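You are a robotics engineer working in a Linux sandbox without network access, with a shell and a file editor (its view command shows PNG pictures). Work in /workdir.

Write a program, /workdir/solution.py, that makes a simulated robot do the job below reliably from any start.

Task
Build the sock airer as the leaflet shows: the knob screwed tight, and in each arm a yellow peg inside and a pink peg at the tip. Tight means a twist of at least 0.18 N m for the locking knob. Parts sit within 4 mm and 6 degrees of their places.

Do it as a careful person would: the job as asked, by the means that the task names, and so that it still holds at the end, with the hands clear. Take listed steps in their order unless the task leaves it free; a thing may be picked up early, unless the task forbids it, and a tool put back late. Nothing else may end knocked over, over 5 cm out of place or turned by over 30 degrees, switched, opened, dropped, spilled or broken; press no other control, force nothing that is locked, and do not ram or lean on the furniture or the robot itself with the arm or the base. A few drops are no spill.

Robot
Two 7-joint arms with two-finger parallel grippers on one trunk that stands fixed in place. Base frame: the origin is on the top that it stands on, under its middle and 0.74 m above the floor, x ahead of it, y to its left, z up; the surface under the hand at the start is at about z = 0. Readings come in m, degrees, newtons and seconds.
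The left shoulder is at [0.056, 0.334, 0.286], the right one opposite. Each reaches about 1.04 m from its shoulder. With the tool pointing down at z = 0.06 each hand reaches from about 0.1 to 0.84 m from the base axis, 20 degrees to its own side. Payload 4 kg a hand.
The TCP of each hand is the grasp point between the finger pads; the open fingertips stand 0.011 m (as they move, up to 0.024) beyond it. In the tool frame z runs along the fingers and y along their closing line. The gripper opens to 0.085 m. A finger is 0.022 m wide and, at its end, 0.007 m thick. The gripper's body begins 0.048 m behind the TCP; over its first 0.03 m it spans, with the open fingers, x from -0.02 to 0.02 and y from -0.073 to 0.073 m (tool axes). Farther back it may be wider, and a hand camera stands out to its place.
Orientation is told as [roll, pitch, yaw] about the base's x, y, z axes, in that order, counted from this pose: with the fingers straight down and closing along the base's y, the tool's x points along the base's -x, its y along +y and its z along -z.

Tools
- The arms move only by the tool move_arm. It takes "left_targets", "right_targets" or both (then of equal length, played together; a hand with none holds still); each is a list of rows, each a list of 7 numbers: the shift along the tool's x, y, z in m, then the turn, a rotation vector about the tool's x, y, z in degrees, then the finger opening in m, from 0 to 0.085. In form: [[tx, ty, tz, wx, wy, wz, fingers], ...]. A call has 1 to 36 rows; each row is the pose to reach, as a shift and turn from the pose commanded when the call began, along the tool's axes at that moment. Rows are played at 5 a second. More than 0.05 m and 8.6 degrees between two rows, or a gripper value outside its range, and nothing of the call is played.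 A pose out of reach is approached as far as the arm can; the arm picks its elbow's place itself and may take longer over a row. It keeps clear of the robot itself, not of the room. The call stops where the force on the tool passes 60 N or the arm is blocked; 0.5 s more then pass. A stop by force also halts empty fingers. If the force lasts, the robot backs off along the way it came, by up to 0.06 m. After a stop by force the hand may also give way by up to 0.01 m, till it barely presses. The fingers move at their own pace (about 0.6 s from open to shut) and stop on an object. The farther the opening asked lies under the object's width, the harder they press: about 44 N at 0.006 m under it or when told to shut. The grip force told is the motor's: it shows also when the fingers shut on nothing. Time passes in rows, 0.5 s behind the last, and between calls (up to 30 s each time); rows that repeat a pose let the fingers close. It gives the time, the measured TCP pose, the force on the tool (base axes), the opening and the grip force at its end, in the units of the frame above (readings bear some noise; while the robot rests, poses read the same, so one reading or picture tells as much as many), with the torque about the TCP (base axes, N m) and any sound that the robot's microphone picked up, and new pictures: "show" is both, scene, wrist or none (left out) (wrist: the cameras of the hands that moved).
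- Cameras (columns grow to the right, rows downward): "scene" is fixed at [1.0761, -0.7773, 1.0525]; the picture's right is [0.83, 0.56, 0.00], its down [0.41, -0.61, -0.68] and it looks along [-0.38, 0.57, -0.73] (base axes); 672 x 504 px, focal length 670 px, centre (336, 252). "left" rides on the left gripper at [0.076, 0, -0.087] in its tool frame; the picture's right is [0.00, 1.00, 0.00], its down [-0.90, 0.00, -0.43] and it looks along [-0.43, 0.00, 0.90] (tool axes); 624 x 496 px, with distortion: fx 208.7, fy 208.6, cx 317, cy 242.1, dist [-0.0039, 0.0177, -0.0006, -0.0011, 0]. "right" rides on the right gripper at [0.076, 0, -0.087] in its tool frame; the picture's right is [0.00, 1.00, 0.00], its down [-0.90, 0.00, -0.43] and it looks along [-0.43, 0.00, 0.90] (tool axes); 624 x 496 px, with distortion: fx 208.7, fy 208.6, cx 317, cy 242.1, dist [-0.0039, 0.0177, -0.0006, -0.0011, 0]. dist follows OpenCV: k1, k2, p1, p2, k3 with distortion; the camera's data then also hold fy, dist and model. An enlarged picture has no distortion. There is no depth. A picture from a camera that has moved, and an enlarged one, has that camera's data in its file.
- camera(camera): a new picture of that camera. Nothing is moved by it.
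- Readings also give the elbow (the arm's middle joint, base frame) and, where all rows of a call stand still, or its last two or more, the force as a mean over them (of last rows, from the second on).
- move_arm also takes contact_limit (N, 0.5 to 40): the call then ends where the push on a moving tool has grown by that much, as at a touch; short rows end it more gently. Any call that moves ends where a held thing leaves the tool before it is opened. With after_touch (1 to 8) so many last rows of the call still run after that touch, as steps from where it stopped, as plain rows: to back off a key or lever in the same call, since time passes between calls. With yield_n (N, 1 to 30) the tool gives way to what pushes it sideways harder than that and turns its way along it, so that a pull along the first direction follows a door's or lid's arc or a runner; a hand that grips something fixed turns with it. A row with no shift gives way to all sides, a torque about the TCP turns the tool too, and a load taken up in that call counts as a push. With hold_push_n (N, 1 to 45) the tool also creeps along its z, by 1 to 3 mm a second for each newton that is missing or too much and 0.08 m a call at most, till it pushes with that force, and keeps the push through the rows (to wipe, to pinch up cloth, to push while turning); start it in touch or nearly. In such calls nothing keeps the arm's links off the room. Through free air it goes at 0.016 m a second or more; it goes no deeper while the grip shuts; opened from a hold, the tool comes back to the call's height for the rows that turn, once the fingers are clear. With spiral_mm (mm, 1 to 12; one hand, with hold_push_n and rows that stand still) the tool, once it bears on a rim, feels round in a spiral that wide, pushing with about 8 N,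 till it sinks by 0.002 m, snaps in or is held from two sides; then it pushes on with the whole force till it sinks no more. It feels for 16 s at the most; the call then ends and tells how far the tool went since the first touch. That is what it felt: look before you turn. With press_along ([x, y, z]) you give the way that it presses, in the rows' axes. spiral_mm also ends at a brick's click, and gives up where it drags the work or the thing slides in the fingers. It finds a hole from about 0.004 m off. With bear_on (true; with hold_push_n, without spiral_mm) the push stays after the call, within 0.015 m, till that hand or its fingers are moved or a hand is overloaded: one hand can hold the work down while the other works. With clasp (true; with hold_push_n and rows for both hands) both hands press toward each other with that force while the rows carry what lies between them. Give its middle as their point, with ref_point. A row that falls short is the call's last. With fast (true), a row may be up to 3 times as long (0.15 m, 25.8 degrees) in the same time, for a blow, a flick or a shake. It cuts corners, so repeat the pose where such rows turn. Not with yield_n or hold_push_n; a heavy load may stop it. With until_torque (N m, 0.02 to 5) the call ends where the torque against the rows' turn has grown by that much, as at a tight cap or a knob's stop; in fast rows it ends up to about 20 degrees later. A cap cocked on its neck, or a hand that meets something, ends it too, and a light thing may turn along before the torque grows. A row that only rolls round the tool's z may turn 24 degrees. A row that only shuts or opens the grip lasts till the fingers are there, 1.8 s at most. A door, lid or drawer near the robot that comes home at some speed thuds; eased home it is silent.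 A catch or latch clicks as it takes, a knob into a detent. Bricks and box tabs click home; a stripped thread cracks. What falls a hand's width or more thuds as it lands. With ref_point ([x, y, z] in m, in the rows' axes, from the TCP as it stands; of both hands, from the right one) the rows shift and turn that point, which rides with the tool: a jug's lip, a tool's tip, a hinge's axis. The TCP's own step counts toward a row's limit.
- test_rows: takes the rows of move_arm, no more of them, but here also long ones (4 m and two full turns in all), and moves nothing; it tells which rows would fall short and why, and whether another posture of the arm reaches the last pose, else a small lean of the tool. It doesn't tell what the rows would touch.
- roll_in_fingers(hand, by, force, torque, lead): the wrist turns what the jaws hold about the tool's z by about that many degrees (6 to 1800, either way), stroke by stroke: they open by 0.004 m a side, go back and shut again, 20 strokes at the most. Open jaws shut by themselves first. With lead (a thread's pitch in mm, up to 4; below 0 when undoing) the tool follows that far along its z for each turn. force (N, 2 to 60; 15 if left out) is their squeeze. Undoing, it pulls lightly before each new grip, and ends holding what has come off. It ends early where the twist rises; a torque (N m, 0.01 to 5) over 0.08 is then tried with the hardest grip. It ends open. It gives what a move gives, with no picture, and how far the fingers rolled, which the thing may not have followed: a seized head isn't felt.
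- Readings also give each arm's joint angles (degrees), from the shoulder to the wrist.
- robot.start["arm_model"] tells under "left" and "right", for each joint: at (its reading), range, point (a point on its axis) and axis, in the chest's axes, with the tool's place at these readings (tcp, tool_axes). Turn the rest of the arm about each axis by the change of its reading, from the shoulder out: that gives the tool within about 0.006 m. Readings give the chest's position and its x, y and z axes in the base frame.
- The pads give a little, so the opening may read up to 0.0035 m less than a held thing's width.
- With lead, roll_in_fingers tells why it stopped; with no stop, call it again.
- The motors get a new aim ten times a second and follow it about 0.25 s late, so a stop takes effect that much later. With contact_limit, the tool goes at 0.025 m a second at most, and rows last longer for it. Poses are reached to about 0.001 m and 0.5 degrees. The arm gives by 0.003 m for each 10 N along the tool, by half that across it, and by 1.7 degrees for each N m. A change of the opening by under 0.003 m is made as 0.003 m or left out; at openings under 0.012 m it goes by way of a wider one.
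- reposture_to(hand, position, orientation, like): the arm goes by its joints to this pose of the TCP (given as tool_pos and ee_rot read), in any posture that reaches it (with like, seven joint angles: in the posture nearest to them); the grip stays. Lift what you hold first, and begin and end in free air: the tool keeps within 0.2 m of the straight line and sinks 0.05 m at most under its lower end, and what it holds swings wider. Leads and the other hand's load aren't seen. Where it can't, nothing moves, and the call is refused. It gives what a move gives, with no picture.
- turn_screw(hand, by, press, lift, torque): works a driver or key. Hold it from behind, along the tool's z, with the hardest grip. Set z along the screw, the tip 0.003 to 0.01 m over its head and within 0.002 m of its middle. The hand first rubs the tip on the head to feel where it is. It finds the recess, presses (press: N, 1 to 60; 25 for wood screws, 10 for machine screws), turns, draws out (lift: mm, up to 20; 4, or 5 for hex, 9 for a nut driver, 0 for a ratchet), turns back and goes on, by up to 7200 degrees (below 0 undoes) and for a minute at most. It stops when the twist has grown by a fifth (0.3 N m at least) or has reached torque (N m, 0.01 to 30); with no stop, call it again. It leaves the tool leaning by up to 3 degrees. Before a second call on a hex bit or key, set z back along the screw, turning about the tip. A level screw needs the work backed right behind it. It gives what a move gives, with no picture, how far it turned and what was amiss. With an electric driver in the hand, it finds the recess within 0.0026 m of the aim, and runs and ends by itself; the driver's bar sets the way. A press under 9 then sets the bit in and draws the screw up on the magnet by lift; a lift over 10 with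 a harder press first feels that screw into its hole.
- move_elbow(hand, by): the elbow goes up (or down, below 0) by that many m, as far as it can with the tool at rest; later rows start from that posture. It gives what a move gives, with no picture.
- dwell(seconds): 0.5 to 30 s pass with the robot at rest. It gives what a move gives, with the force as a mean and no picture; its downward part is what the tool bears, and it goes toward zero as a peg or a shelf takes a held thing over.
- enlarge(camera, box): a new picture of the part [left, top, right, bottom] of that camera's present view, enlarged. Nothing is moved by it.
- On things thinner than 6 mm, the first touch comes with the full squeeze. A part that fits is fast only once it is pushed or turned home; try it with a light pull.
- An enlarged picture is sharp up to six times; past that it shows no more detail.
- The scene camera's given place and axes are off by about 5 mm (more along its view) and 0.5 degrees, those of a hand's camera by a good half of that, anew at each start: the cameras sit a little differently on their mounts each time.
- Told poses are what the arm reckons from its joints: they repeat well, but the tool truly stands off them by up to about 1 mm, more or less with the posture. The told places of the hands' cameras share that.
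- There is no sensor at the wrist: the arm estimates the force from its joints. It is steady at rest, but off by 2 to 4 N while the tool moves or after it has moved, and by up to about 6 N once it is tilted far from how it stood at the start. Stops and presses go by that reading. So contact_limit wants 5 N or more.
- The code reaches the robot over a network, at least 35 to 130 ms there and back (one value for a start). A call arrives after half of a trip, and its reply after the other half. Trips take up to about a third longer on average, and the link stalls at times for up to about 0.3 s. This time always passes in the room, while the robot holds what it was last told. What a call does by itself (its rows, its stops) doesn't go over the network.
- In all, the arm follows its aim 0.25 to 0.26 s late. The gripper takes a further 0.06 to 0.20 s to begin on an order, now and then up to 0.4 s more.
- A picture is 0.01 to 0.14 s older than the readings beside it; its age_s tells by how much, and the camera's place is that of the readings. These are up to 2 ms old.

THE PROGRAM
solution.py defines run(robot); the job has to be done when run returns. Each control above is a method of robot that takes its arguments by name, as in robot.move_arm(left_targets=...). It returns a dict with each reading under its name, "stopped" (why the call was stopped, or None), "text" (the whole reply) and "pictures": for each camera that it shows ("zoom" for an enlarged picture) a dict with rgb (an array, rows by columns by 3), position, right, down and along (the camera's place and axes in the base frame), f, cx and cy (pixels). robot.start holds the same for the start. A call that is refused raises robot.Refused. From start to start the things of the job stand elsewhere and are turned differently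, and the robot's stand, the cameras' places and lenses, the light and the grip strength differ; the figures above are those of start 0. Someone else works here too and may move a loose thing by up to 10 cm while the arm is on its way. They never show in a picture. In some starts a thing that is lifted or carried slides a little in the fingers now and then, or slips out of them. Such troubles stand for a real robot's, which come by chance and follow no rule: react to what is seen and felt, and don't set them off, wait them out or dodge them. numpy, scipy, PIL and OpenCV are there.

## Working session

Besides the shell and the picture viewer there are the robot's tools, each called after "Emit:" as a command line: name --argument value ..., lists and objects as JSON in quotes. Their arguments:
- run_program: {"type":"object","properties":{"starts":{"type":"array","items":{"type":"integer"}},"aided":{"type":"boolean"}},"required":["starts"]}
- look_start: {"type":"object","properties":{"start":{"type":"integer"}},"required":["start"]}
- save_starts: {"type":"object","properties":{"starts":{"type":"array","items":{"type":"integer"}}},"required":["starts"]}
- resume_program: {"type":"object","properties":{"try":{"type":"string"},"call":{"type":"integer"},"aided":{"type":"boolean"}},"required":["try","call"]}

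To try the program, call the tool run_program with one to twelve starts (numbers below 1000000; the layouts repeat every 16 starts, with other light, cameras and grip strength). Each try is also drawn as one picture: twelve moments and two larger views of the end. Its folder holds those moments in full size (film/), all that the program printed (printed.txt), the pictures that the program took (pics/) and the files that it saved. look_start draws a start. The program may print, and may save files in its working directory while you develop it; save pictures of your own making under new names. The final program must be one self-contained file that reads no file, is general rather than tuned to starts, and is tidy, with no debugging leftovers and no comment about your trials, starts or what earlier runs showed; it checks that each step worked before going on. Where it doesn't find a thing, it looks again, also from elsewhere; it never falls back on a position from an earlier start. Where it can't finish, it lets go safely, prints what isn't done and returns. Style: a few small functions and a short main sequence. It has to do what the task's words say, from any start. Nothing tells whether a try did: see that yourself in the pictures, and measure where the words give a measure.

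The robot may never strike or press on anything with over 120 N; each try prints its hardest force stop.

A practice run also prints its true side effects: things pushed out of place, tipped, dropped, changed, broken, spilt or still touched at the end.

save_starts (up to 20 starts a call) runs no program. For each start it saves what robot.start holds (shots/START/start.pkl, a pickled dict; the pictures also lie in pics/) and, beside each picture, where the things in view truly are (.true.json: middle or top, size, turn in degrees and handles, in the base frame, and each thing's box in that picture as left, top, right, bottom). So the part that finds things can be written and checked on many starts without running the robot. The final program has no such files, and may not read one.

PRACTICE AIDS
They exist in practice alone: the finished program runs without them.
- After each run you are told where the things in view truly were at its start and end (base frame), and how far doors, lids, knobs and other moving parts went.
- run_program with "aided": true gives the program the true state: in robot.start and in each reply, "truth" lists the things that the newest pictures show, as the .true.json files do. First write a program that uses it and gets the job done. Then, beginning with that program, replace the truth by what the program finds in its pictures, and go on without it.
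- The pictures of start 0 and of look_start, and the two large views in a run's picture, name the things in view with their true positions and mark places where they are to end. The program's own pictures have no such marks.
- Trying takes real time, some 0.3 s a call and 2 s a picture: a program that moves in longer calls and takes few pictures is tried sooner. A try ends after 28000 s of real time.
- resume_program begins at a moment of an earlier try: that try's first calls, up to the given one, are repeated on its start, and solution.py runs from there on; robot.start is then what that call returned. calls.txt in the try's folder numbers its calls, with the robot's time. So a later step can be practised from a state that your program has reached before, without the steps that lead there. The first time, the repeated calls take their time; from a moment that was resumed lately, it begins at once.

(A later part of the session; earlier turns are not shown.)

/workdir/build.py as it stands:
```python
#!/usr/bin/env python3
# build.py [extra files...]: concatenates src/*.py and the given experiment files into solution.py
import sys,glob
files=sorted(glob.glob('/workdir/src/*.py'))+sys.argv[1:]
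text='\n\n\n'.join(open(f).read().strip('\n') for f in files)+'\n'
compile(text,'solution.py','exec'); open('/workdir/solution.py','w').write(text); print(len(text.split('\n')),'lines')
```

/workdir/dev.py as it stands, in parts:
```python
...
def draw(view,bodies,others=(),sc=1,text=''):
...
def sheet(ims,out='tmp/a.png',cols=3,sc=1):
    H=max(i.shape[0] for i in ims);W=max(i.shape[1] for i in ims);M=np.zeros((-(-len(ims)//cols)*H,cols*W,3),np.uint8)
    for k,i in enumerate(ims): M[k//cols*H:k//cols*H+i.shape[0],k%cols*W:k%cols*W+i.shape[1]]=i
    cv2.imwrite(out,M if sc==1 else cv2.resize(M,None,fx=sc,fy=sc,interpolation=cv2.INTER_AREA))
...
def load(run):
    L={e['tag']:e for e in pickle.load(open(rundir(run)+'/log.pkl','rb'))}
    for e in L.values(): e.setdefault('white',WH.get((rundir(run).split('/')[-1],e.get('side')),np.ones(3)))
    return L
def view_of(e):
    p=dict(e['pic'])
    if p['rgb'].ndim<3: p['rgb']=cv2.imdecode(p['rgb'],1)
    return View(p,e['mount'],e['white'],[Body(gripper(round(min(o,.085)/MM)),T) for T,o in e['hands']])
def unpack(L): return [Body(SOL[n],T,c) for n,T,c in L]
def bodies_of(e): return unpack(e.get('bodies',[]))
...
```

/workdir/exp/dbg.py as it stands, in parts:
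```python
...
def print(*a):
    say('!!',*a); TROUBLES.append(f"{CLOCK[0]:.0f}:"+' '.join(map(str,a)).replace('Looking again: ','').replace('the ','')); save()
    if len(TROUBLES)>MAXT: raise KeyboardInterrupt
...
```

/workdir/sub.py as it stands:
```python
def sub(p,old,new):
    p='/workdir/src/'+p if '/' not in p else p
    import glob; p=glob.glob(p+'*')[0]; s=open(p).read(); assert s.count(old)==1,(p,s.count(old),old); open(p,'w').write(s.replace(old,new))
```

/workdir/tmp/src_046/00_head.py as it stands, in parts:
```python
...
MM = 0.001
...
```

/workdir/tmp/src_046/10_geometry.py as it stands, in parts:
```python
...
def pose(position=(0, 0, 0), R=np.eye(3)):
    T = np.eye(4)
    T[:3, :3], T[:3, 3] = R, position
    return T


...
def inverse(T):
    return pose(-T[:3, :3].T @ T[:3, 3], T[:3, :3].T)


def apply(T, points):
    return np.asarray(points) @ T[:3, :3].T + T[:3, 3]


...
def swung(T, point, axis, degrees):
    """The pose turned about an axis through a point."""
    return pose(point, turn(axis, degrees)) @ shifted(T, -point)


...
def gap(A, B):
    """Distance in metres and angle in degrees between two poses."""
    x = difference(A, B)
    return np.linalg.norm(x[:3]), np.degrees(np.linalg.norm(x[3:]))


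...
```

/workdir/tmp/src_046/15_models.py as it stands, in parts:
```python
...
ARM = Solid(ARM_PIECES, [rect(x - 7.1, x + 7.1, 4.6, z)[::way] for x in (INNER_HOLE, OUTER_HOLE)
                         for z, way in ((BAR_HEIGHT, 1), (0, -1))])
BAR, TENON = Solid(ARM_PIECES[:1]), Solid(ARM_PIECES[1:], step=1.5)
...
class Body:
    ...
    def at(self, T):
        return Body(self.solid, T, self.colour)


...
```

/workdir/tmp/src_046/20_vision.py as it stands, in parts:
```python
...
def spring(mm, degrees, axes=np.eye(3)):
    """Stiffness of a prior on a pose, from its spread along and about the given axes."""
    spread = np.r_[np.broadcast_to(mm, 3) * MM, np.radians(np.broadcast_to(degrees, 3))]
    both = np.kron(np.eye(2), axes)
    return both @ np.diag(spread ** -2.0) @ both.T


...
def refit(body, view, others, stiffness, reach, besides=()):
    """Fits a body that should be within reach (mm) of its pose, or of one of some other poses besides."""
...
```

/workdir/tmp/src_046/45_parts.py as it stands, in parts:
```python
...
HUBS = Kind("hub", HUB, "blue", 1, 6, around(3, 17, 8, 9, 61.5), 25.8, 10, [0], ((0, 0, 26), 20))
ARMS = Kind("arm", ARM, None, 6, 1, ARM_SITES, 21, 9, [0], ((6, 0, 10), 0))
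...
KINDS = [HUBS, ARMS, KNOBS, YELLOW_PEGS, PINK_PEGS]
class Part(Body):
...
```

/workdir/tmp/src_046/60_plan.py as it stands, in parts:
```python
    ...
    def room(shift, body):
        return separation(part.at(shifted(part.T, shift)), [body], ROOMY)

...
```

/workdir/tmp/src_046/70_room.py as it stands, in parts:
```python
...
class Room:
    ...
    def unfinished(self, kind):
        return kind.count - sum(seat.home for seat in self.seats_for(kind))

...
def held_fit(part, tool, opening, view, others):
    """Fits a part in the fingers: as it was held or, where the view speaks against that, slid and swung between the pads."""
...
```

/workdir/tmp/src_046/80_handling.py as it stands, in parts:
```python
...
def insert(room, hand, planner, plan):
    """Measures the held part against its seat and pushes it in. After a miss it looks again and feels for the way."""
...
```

View /workdir/tmp/a.png

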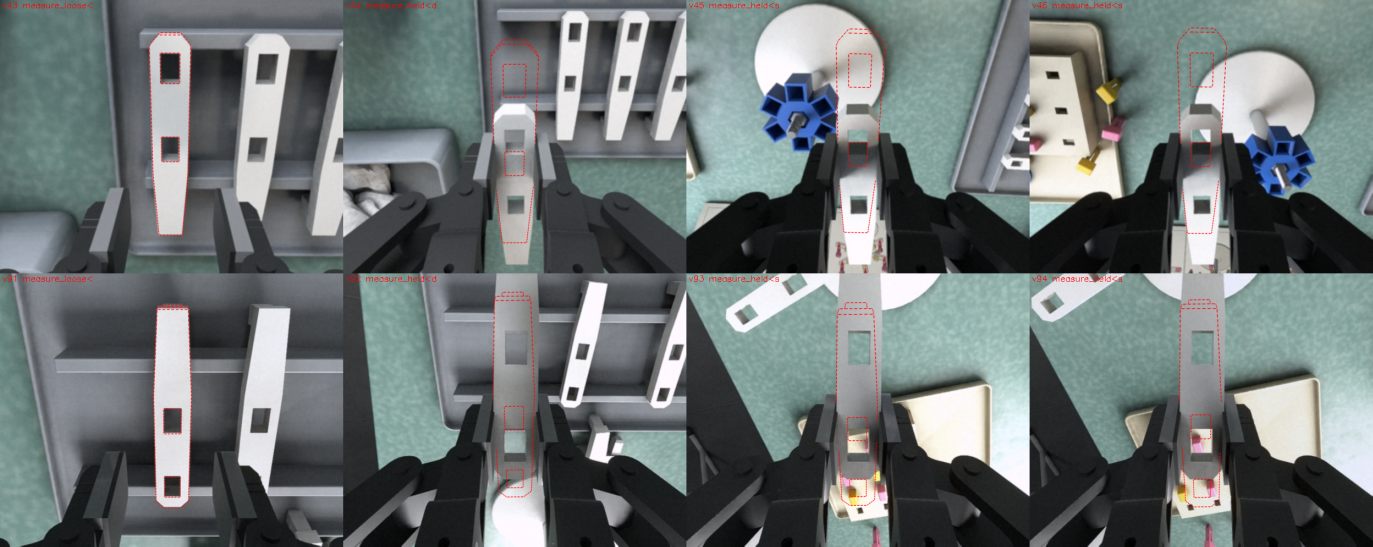

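```bash
cd /workdir && cat > tmp/edit49.py <<'EOF'
import sys; sys.path.insert(0,"/workdir")
from sub import sub
sub('70','''    poses += [swung(part.T, part.middle, part.T[:3, 0], angle) for angle in (-28, 28) if part.kind is ARMS]
''','''    if part.kind is ARMS:
        poses += [swung(part.T, part.middle, part.T[:3, 0], angle) for angle in (-28, 28)]
        poses += [part.T @ pose(X * way * distance * MM) for way in (1, -1) for distance in range(10, 51, 8)]
''')
sub('70','''(kind.colour or found.score > 0.62):''','''(kind.colour or found.score > 0.62 and found.seen > 200):''')
sub('90','''CROOKED = {HUBS: 3.2, ARMS: 2.5}  # degrees
''','''CROOKED = {HUBS: 3.2, ARMS: 2.5}  # degrees
PATIENCE = 12  # mishaps with no further part fitted
''')
sub('90','''    lost, kinds = not room.fixtures, KINDS[:KINDS.index(kind) + 1]
''','''    lost, kinds, mishaps = not room.fixtures, KINDS[:KINDS.index(kind) + 1], []
''')
sub('90','''            lost = True
    return False''','''            lost = True
            mishaps.append(room.unfinished(kind))
            if mishaps.count(mishaps[-1]) > PATIENCE:
                break
    return False''')
EOF
python3 tmp/edit49.py; for f in runs/*/printed.txt; do grep -q "is built" $f && echo "$(( $(grep -c 'Looking again' $f) + $(grep -o ' | ' $f | wc -l) )) $f"; done | sort -rn | head -6
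cat > tmp/t69.py <<'EOF'
import sys; sys.path.insert(0,"/workdir")
from dev import *
ims=[]; n=0
runs=[f.split('/')[1] for f in sorted(glob.glob('runs/*/log.pkl')) if int(f.split('/')[1][:3])>=31 and '048_start174' not in f]+['048_start174']
for run in runs:
    try: L=load(run)
    except Exception: continue
    for t,e in L.items():
        if not e['why'].startswith('measure_held'): continue
        B=[(b,fi) for b,fi in zip(bodies_of(e),e['fits']) if b.solid is ARM]
        if not B or B[0][1][1]>0.7: continue
        prior=B[0][1][0]; part=Part(ARMS,prior); v=view_of(e)
        T,o=min(e['hands'],key=lambda h:(h[1]>0.025,np.linalg.norm(h[0][:3,3]-part.middle)))
        others=[b for b in unpack(e['things']) if not(b.solid is ARM and np.linalg.norm(b.middle-part.middle)<0.01)]
        r=held_fit(part,T,round(o/MM),v,others); n+=1
        old=[(round(fi[1],2),round(fi[2])) for b,fi in B[:2]]
        print(run,t,old,'new',round(r.score,2),round(r.seen),(apply(inverse(prior)@r.T,BAR.middle)*1e3-BAR.middle*1e3).round(),round(gap(r.T,prior)[1]))
        if gap(r.T,prior)[0]>0.01: ims.append(draw(v,[part.at(r.T)],text=run+t))
    del L
sheet(ims[-12:],cols=4,sc=0.55)
EOF
timeout 400 python3 tmp/t69.py
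```

```text
3 runs/033_start160/printed.txt
3 runs/028_start136/printed.txt
3 runs/026_start110/printed.txt
3 runs/020_start52/printed.txt
2 runs/042_start187/printed.txt
2 runs/042_start184/printed.txt
031_start140 v75 [(np.float64(0.65), 222), (np.float64(0.68), 226)] new 0.68 226 [ 1. -3. -1.] 6
031_start140 v76 [(np.float64(0.29), 290), (np.float64(0.81), 294)] new 0.8 294 [-1.  2.  1.] 5
031_start142 v71 [(np.float64(0.65), 275), (np.float64(0.65), 275)] new 0.65 275 [-0.  0.  0.] 2
036_start140 v75 [(np.float64(0.68), 222), (np.float64(0.68), 224)] new 0.68 222 [-0. -2. -0.] 2
037_start175 v45 [(np.float64(0.68), 292), (np.float64(0.89), 284)] new 0.89 284 [-0.  0. -9.] 1
037_start175 v77 [(np.float64(0.64), 279), (np.float64(0.64), 279)] new 0.66 279 [-0.  0. -0.] 0
037_start175 v79 [(np.float64(0.67), 283), (np.float64(0.68), 283)] new 0.71 283 [-0.  0.  0.] 3
037_start175 v83 [(np.float64(0.7), 278), (np.float64(0.7), 278)] new 0.73 279 [-0. -0. -0.] 0
037_start175 v89 [(np.float64(0.58), 271), (np.float64(0.58), 271)] new 0.62 273 [-0.  0.  1.] 0
037_start175 v91 [(np.float64(0.6), 285), (np.float64(0.59), 285)] new 0.62 285 [0. 0. 0.] 2
037_start175 v95 [(np.float64(0.68), 280), (np.float64(0.68), 280)] new 0.72 280 [-0. -0. -0.] 0
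040_start174 v71 [(np.float64(0.59), 275), (np.float64(0.59), 275)] new 0.59 275 [ 1. -0. -0.] 3
040_start178 v53 [(np.float64(0.68), 300), (np.float64(0.68), 300)] new 0.73 300 [-0. -0.  0.] 1
041_start108 v51 [(np.float64(0.68), 279), (np.float64(0.68), 279)] new 0.68 279 [ 0.  0. -0.] 0
041_start108 v74 [(np.float64(0.58), 178), (np.float64(0.62), 171)] new 0.62 171 [-6.  4.  1.] 1
041_start108 v75 [(np.float64(0.69), 218), (np.float64(0.77), 222)] new 0.77 220 [ 4.  7. -2.] 5
041_start108 v76 [(np.float64(0.29), 297), (np.float64(0.93), 293)] new 0.93 293 [ 2. -1.  2.] 6
041_start134 v45 [(np.float64(0.65), 290), (np.float64(0.65), 290)] new 0.65 290 [0. 0. 0.] 0
041_start134 v135 [(np.float64(0.68), 284), (np.float64(0.68), 284)] new 0.68 284 [-0.  0.  0.] 2
041_start134 v145 [(np.float64(0.64), 321), (np.float64(0.67), 322)] new 0.67 322 [ 0. -0. -3.] 3
041_start164 v52 [(np.float64(0.67), 291), (np.float64(0.67), 291)] new 0.67 291 [-0.  1.  0.] 0
041_start169 v51 [(np.float64(0.51), 305), (np.float64(0.73), 287)] new 0.73 289 [-0.  1. -6.] 3
045_start160 v65 [(np.float64(0.7), 244), (np.float64(0.7), 244)] new 0.7 244 [-2.  0. -1.] 1
047_start167 v65 [(np.float64(0.67), 276), (np.float64(0.67), 276)] new 0.67 276 [ 0.  0. -0.] 3
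047_start187 v45 [(np.float64(0.69), 285), (np.float64(0.69), 285)] new 0.69 285 [ 0. -0. -1.] 0
047_start187 v99 [(np.float64(0.67), 243), (np.float64(0.9), 252)] new 0.9 252 [-1. -0. -4.] 6
048_start165 v254 [(np.float64(0.68), 282), (np.float64(0.68), 282)] new 0.68 282 [0. 0. 0.] 2
048_start167 v301 [(np.float64(0.56), 239), (np.float64(0.86), 264)] new 0.56 237 [ 0.  3. -2.] 3
048_start171 v241 [(np.float64(0.65), 253), (np.float64(0.65), 255)] new 0.65 253 [-0.  0. -1.] 1
048_start172 v92 [(np.float64(0.34), 303), (np.float64(0.47), 216)] new 0.52 221 [-26.   0.   1.] 3
048_start172 v93 [(np.float64(0.34), 292), (np.float64(0.46), 217)] new 0.52 207 [-31.   1.  -4.] 0
048_start172 v94 [(np.float64(0.33), 283), (np.float64(0.38), 286)] new 0.54 225 [-22.   1.   0.] 1
048_start172 v95 [(np.float64(0.32), 281), (np.float64(0.47), 221)] new 0.54 225 [-23.   1.   0.] 1
048_start172 v96 [(np.float64(0.31), 286), (np.float64(0.47), 222)] new 0.54 207 [-31.   0.  -5.] 1
048_start174 v44 [(np.float64(0.32), 288), (np.float64(0.38), 333)] new 0.91 244 [-33.  -0.  -0.] 3
048_start174 v45 [(np.float64(0.32), 279), (np.float64(0.39), 304)] new 0.89 241 [-33.  -1.  -0.] 3
048_start174 v46 [(np.float64(0.29), 277), (np.float64(0.37), 181)] new 0.92 243 [-33.  -1.  -0.] 3
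048_start174 v47 [(np.float64(0.3), 306), (np.float64(0.34), 209)] new 0.91 248 [-33.  -1.  -1.] 3
048_start174 v48 [(np.float64(0.28), 289), (np.float64(0.4), 285)] new 0.89 245 [-32.  -0.  -0.] 3
```

View /workdir/tmp/a.png

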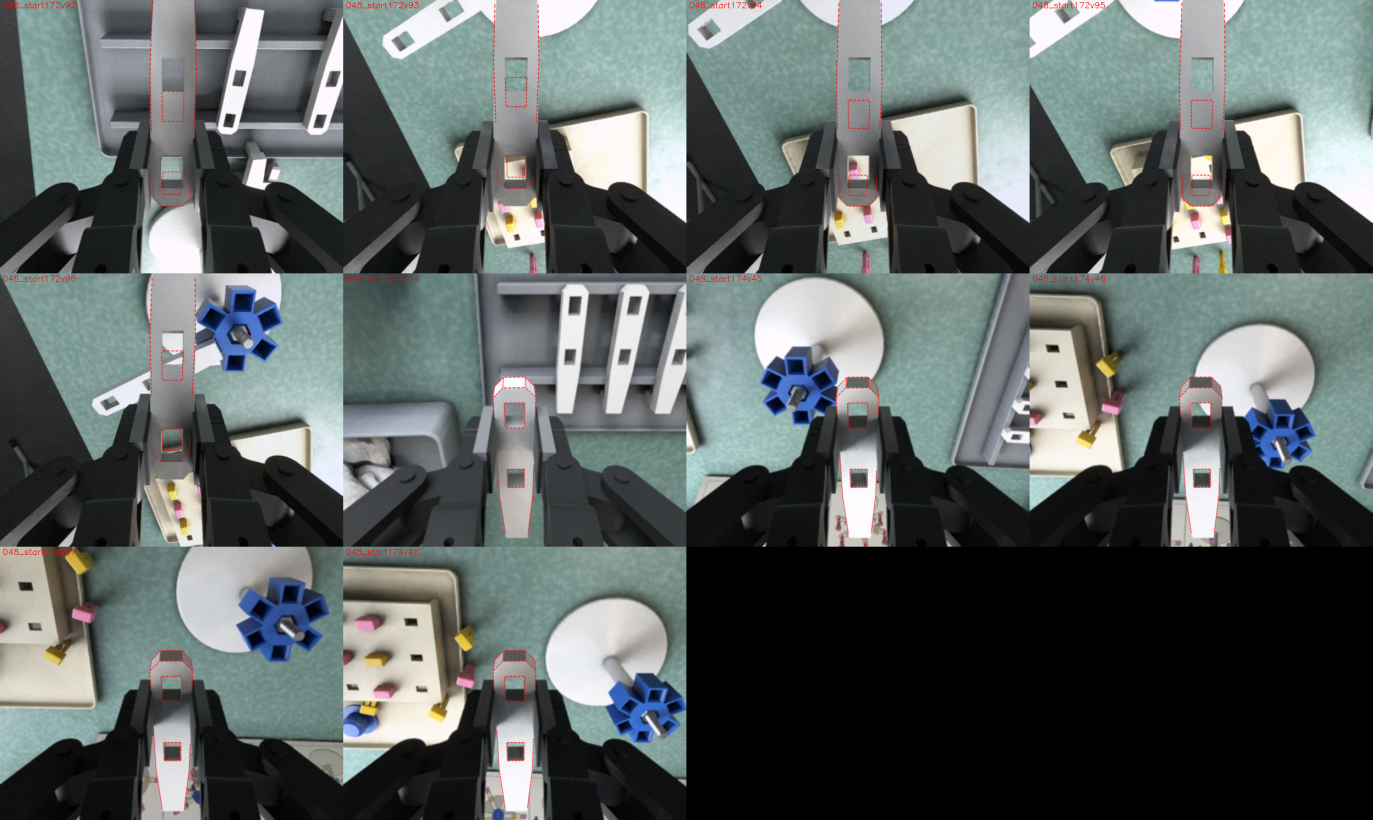

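```bash
cd /workdir && cat > tmp/edit50.py <<'EOF'
import sys; sys.path.insert(0,"/workdir")
from sub import sub
sub('70','''    poses = [swung(part.T, pads, R[:, 1], way * angle) for way in (1, -1) for angle in range(6, 97, 6)]
    if part.kind is ARMS:
        poses += [swung(part.T, part.middle, part.T[:3, 0], angle) for angle in (-28, 28)]
        poses += [part.T @ pose(X * way * distance * MM) for way in (1, -1) for distance in range(10, 51, 8)]
    moved = refit(part, view, others, spring((3, 1.5, 3), 3, R), 10, poses)
    return moved if moved.evidence > found.evidence + 4 else found
''','''    groups = [[swung(part.T, pads, R[:, 1], way * angle) for way in (1, -1) for angle in range(6, 97, 6)]]
    if part.kind is ARMS:
        groups[0] += [swung(part.T, part.middle, part.T[:3, 0], angle) for angle in (-28, 28)]
        groups += [[swung(part.T @ pose(X * way * distance * MM), pads, R[:, 1], angle)
                    for distance in range(14, 47, 8) for angle in range(-24, 25, 6)] for way in (1, -1)]
    moved = max((refit(part, view, others, spring((3, 1.5, 3), 3, R), 10, poses) for poses in groups), key=lambda other: other.evidence)
    far = gap(moved.T, found.T)[0] > 0.015
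    return moved if moved.evidence > found.evidence + 4 and (part.colour or not far or moved.score > 0.65) else found
''')
EOF
python3 tmp/edit50.py; time timeout 500 python3 tmp/t69.py | sed 's/np.float64//g' | awk '{print}' | grep -E "048_|v76|v45|v99|v75|v51"
```

```text
031_start140 v75 [((0.65), 222), ((0.68), 226)] new 0.68 226 [ 1. -3. -1.] 6
031_start140 v76 [((0.29), 290), ((0.81), 294)] new 0.8 294 [-1.  2.  1.] 5
036_start140 v75 [((0.68), 222), ((0.68), 224)] new 0.68 222 [-0. -2. -0.] 2
037_start175 v45 [((0.68), 292), ((0.89), 284)] new 0.89 284 [-0.  0. -9.] 1
041_start108 v51 [((0.68), 279), ((0.68), 279)] new 0.68 279 [ 0.  0. -0.] 0
041_start108 v75 [((0.69), 218), ((0.77), 222)] new 0.77 220 [ 4.  7. -2.] 5
041_start108 v76 [((0.29), 297), ((0.93), 293)] new 0.93 294 [ 2. -1.  2.] 6
041_start134 v45 [((0.65), 290), ((0.65), 290)] new 0.65 290 [0. 0. 0.] 0
041_start169 v51 [((0.51), 305), ((0.73), 287)] new 0.73 289 [-0.  1. -6.] 3
047_start187 v45 [((0.69), 285), ((0.69), 285)] new 0.69 285 [ 0. -0. -1.] 0
047_start187 v99 [((0.67), 243), ((0.9), 252)] new 0.9 252 [-1. -0. -4.] 6
048_start165 v254 [((0.68), 282), ((0.68), 282)] new 0.68 282 [0. 0. 0.] 2
048_start167 v301 [((0.56), 239), ((0.86), 264)] new 0.86 264 [1. 2. 2.] 10
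048_start171 v241 [((0.65), 253), ((0.65), 255)] new 0.8 258 [-0.  1. -3.] 3
048_start172 v92 [((0.34), 303), ((0.47), 216)] new 0.8 218 [-38.   0.  -3.] 22
048_start172 v93 [((0.34), 292), ((0.46), 217)] new 0.7 219 [-34.   1.  -2.] 14
048_start172 v94 [((0.33), 283), ((0.38), 286)] new 0.33 283 [-1. -0.  0.] 1
048_start172 v95 [((0.32), 281), ((0.47), 221)] new 0.32 281 [-1.  0. -0.] 1
048_start172 v96 [((0.31), 286), ((0.47), 222)] new 0.3 282 [-1. -0.  1.] 1
048_start174 v44 [((0.32), 288), ((0.38), 333)] new 0.92 245 [-33.  -0.  -0.] 3
048_start174 v45 [((0.32), 279), ((0.39), 304)] new 0.89 241 [-33.  -1.  -0.] 3
048_start174 v46 [((0.29), 277), ((0.37), 181)] new 0.92 243 [-33.  -1.  -0.] 3
048_start174 v47 [((0.3), 306), ((0.34), 209)] new 0.9 248 [-33.  -1.  -1.] 3
048_start174 v48 [((0.28), 289), ((0.4), 285)] new 0.89 245 [-32.  -0.  -0.] 3
real	0m46.684s
user	0m45.440s
sys	0m0.727s
```

View /workdir/tmp/a.png

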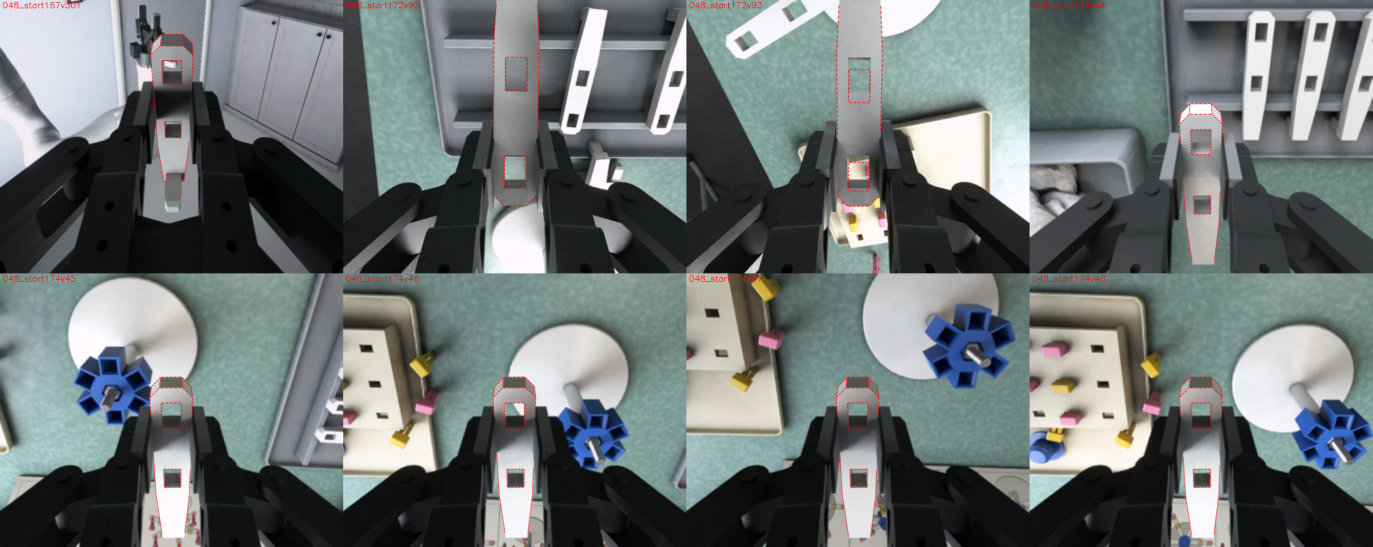

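```bash
cd /workdir && python3 build.py && python3 -m py_compile solution.py && wc solution.py && awk 'length>140' solution.py | wc -l && grep -n -i -E "dbg|debug|truth|imwrite|open\(|pickle|start [0-9]+|trial" solution.py | head -20; python3 -m pyflakes solution.py 2>&1 | head; cp solution.py tmp/solution_049.py; rm -rf tmp/src_049; cp -r src tmp/src_049
```

```text
2260 lines
  2259  14528 114386 solution.py
0
python3.13: No module named pyflakes
```

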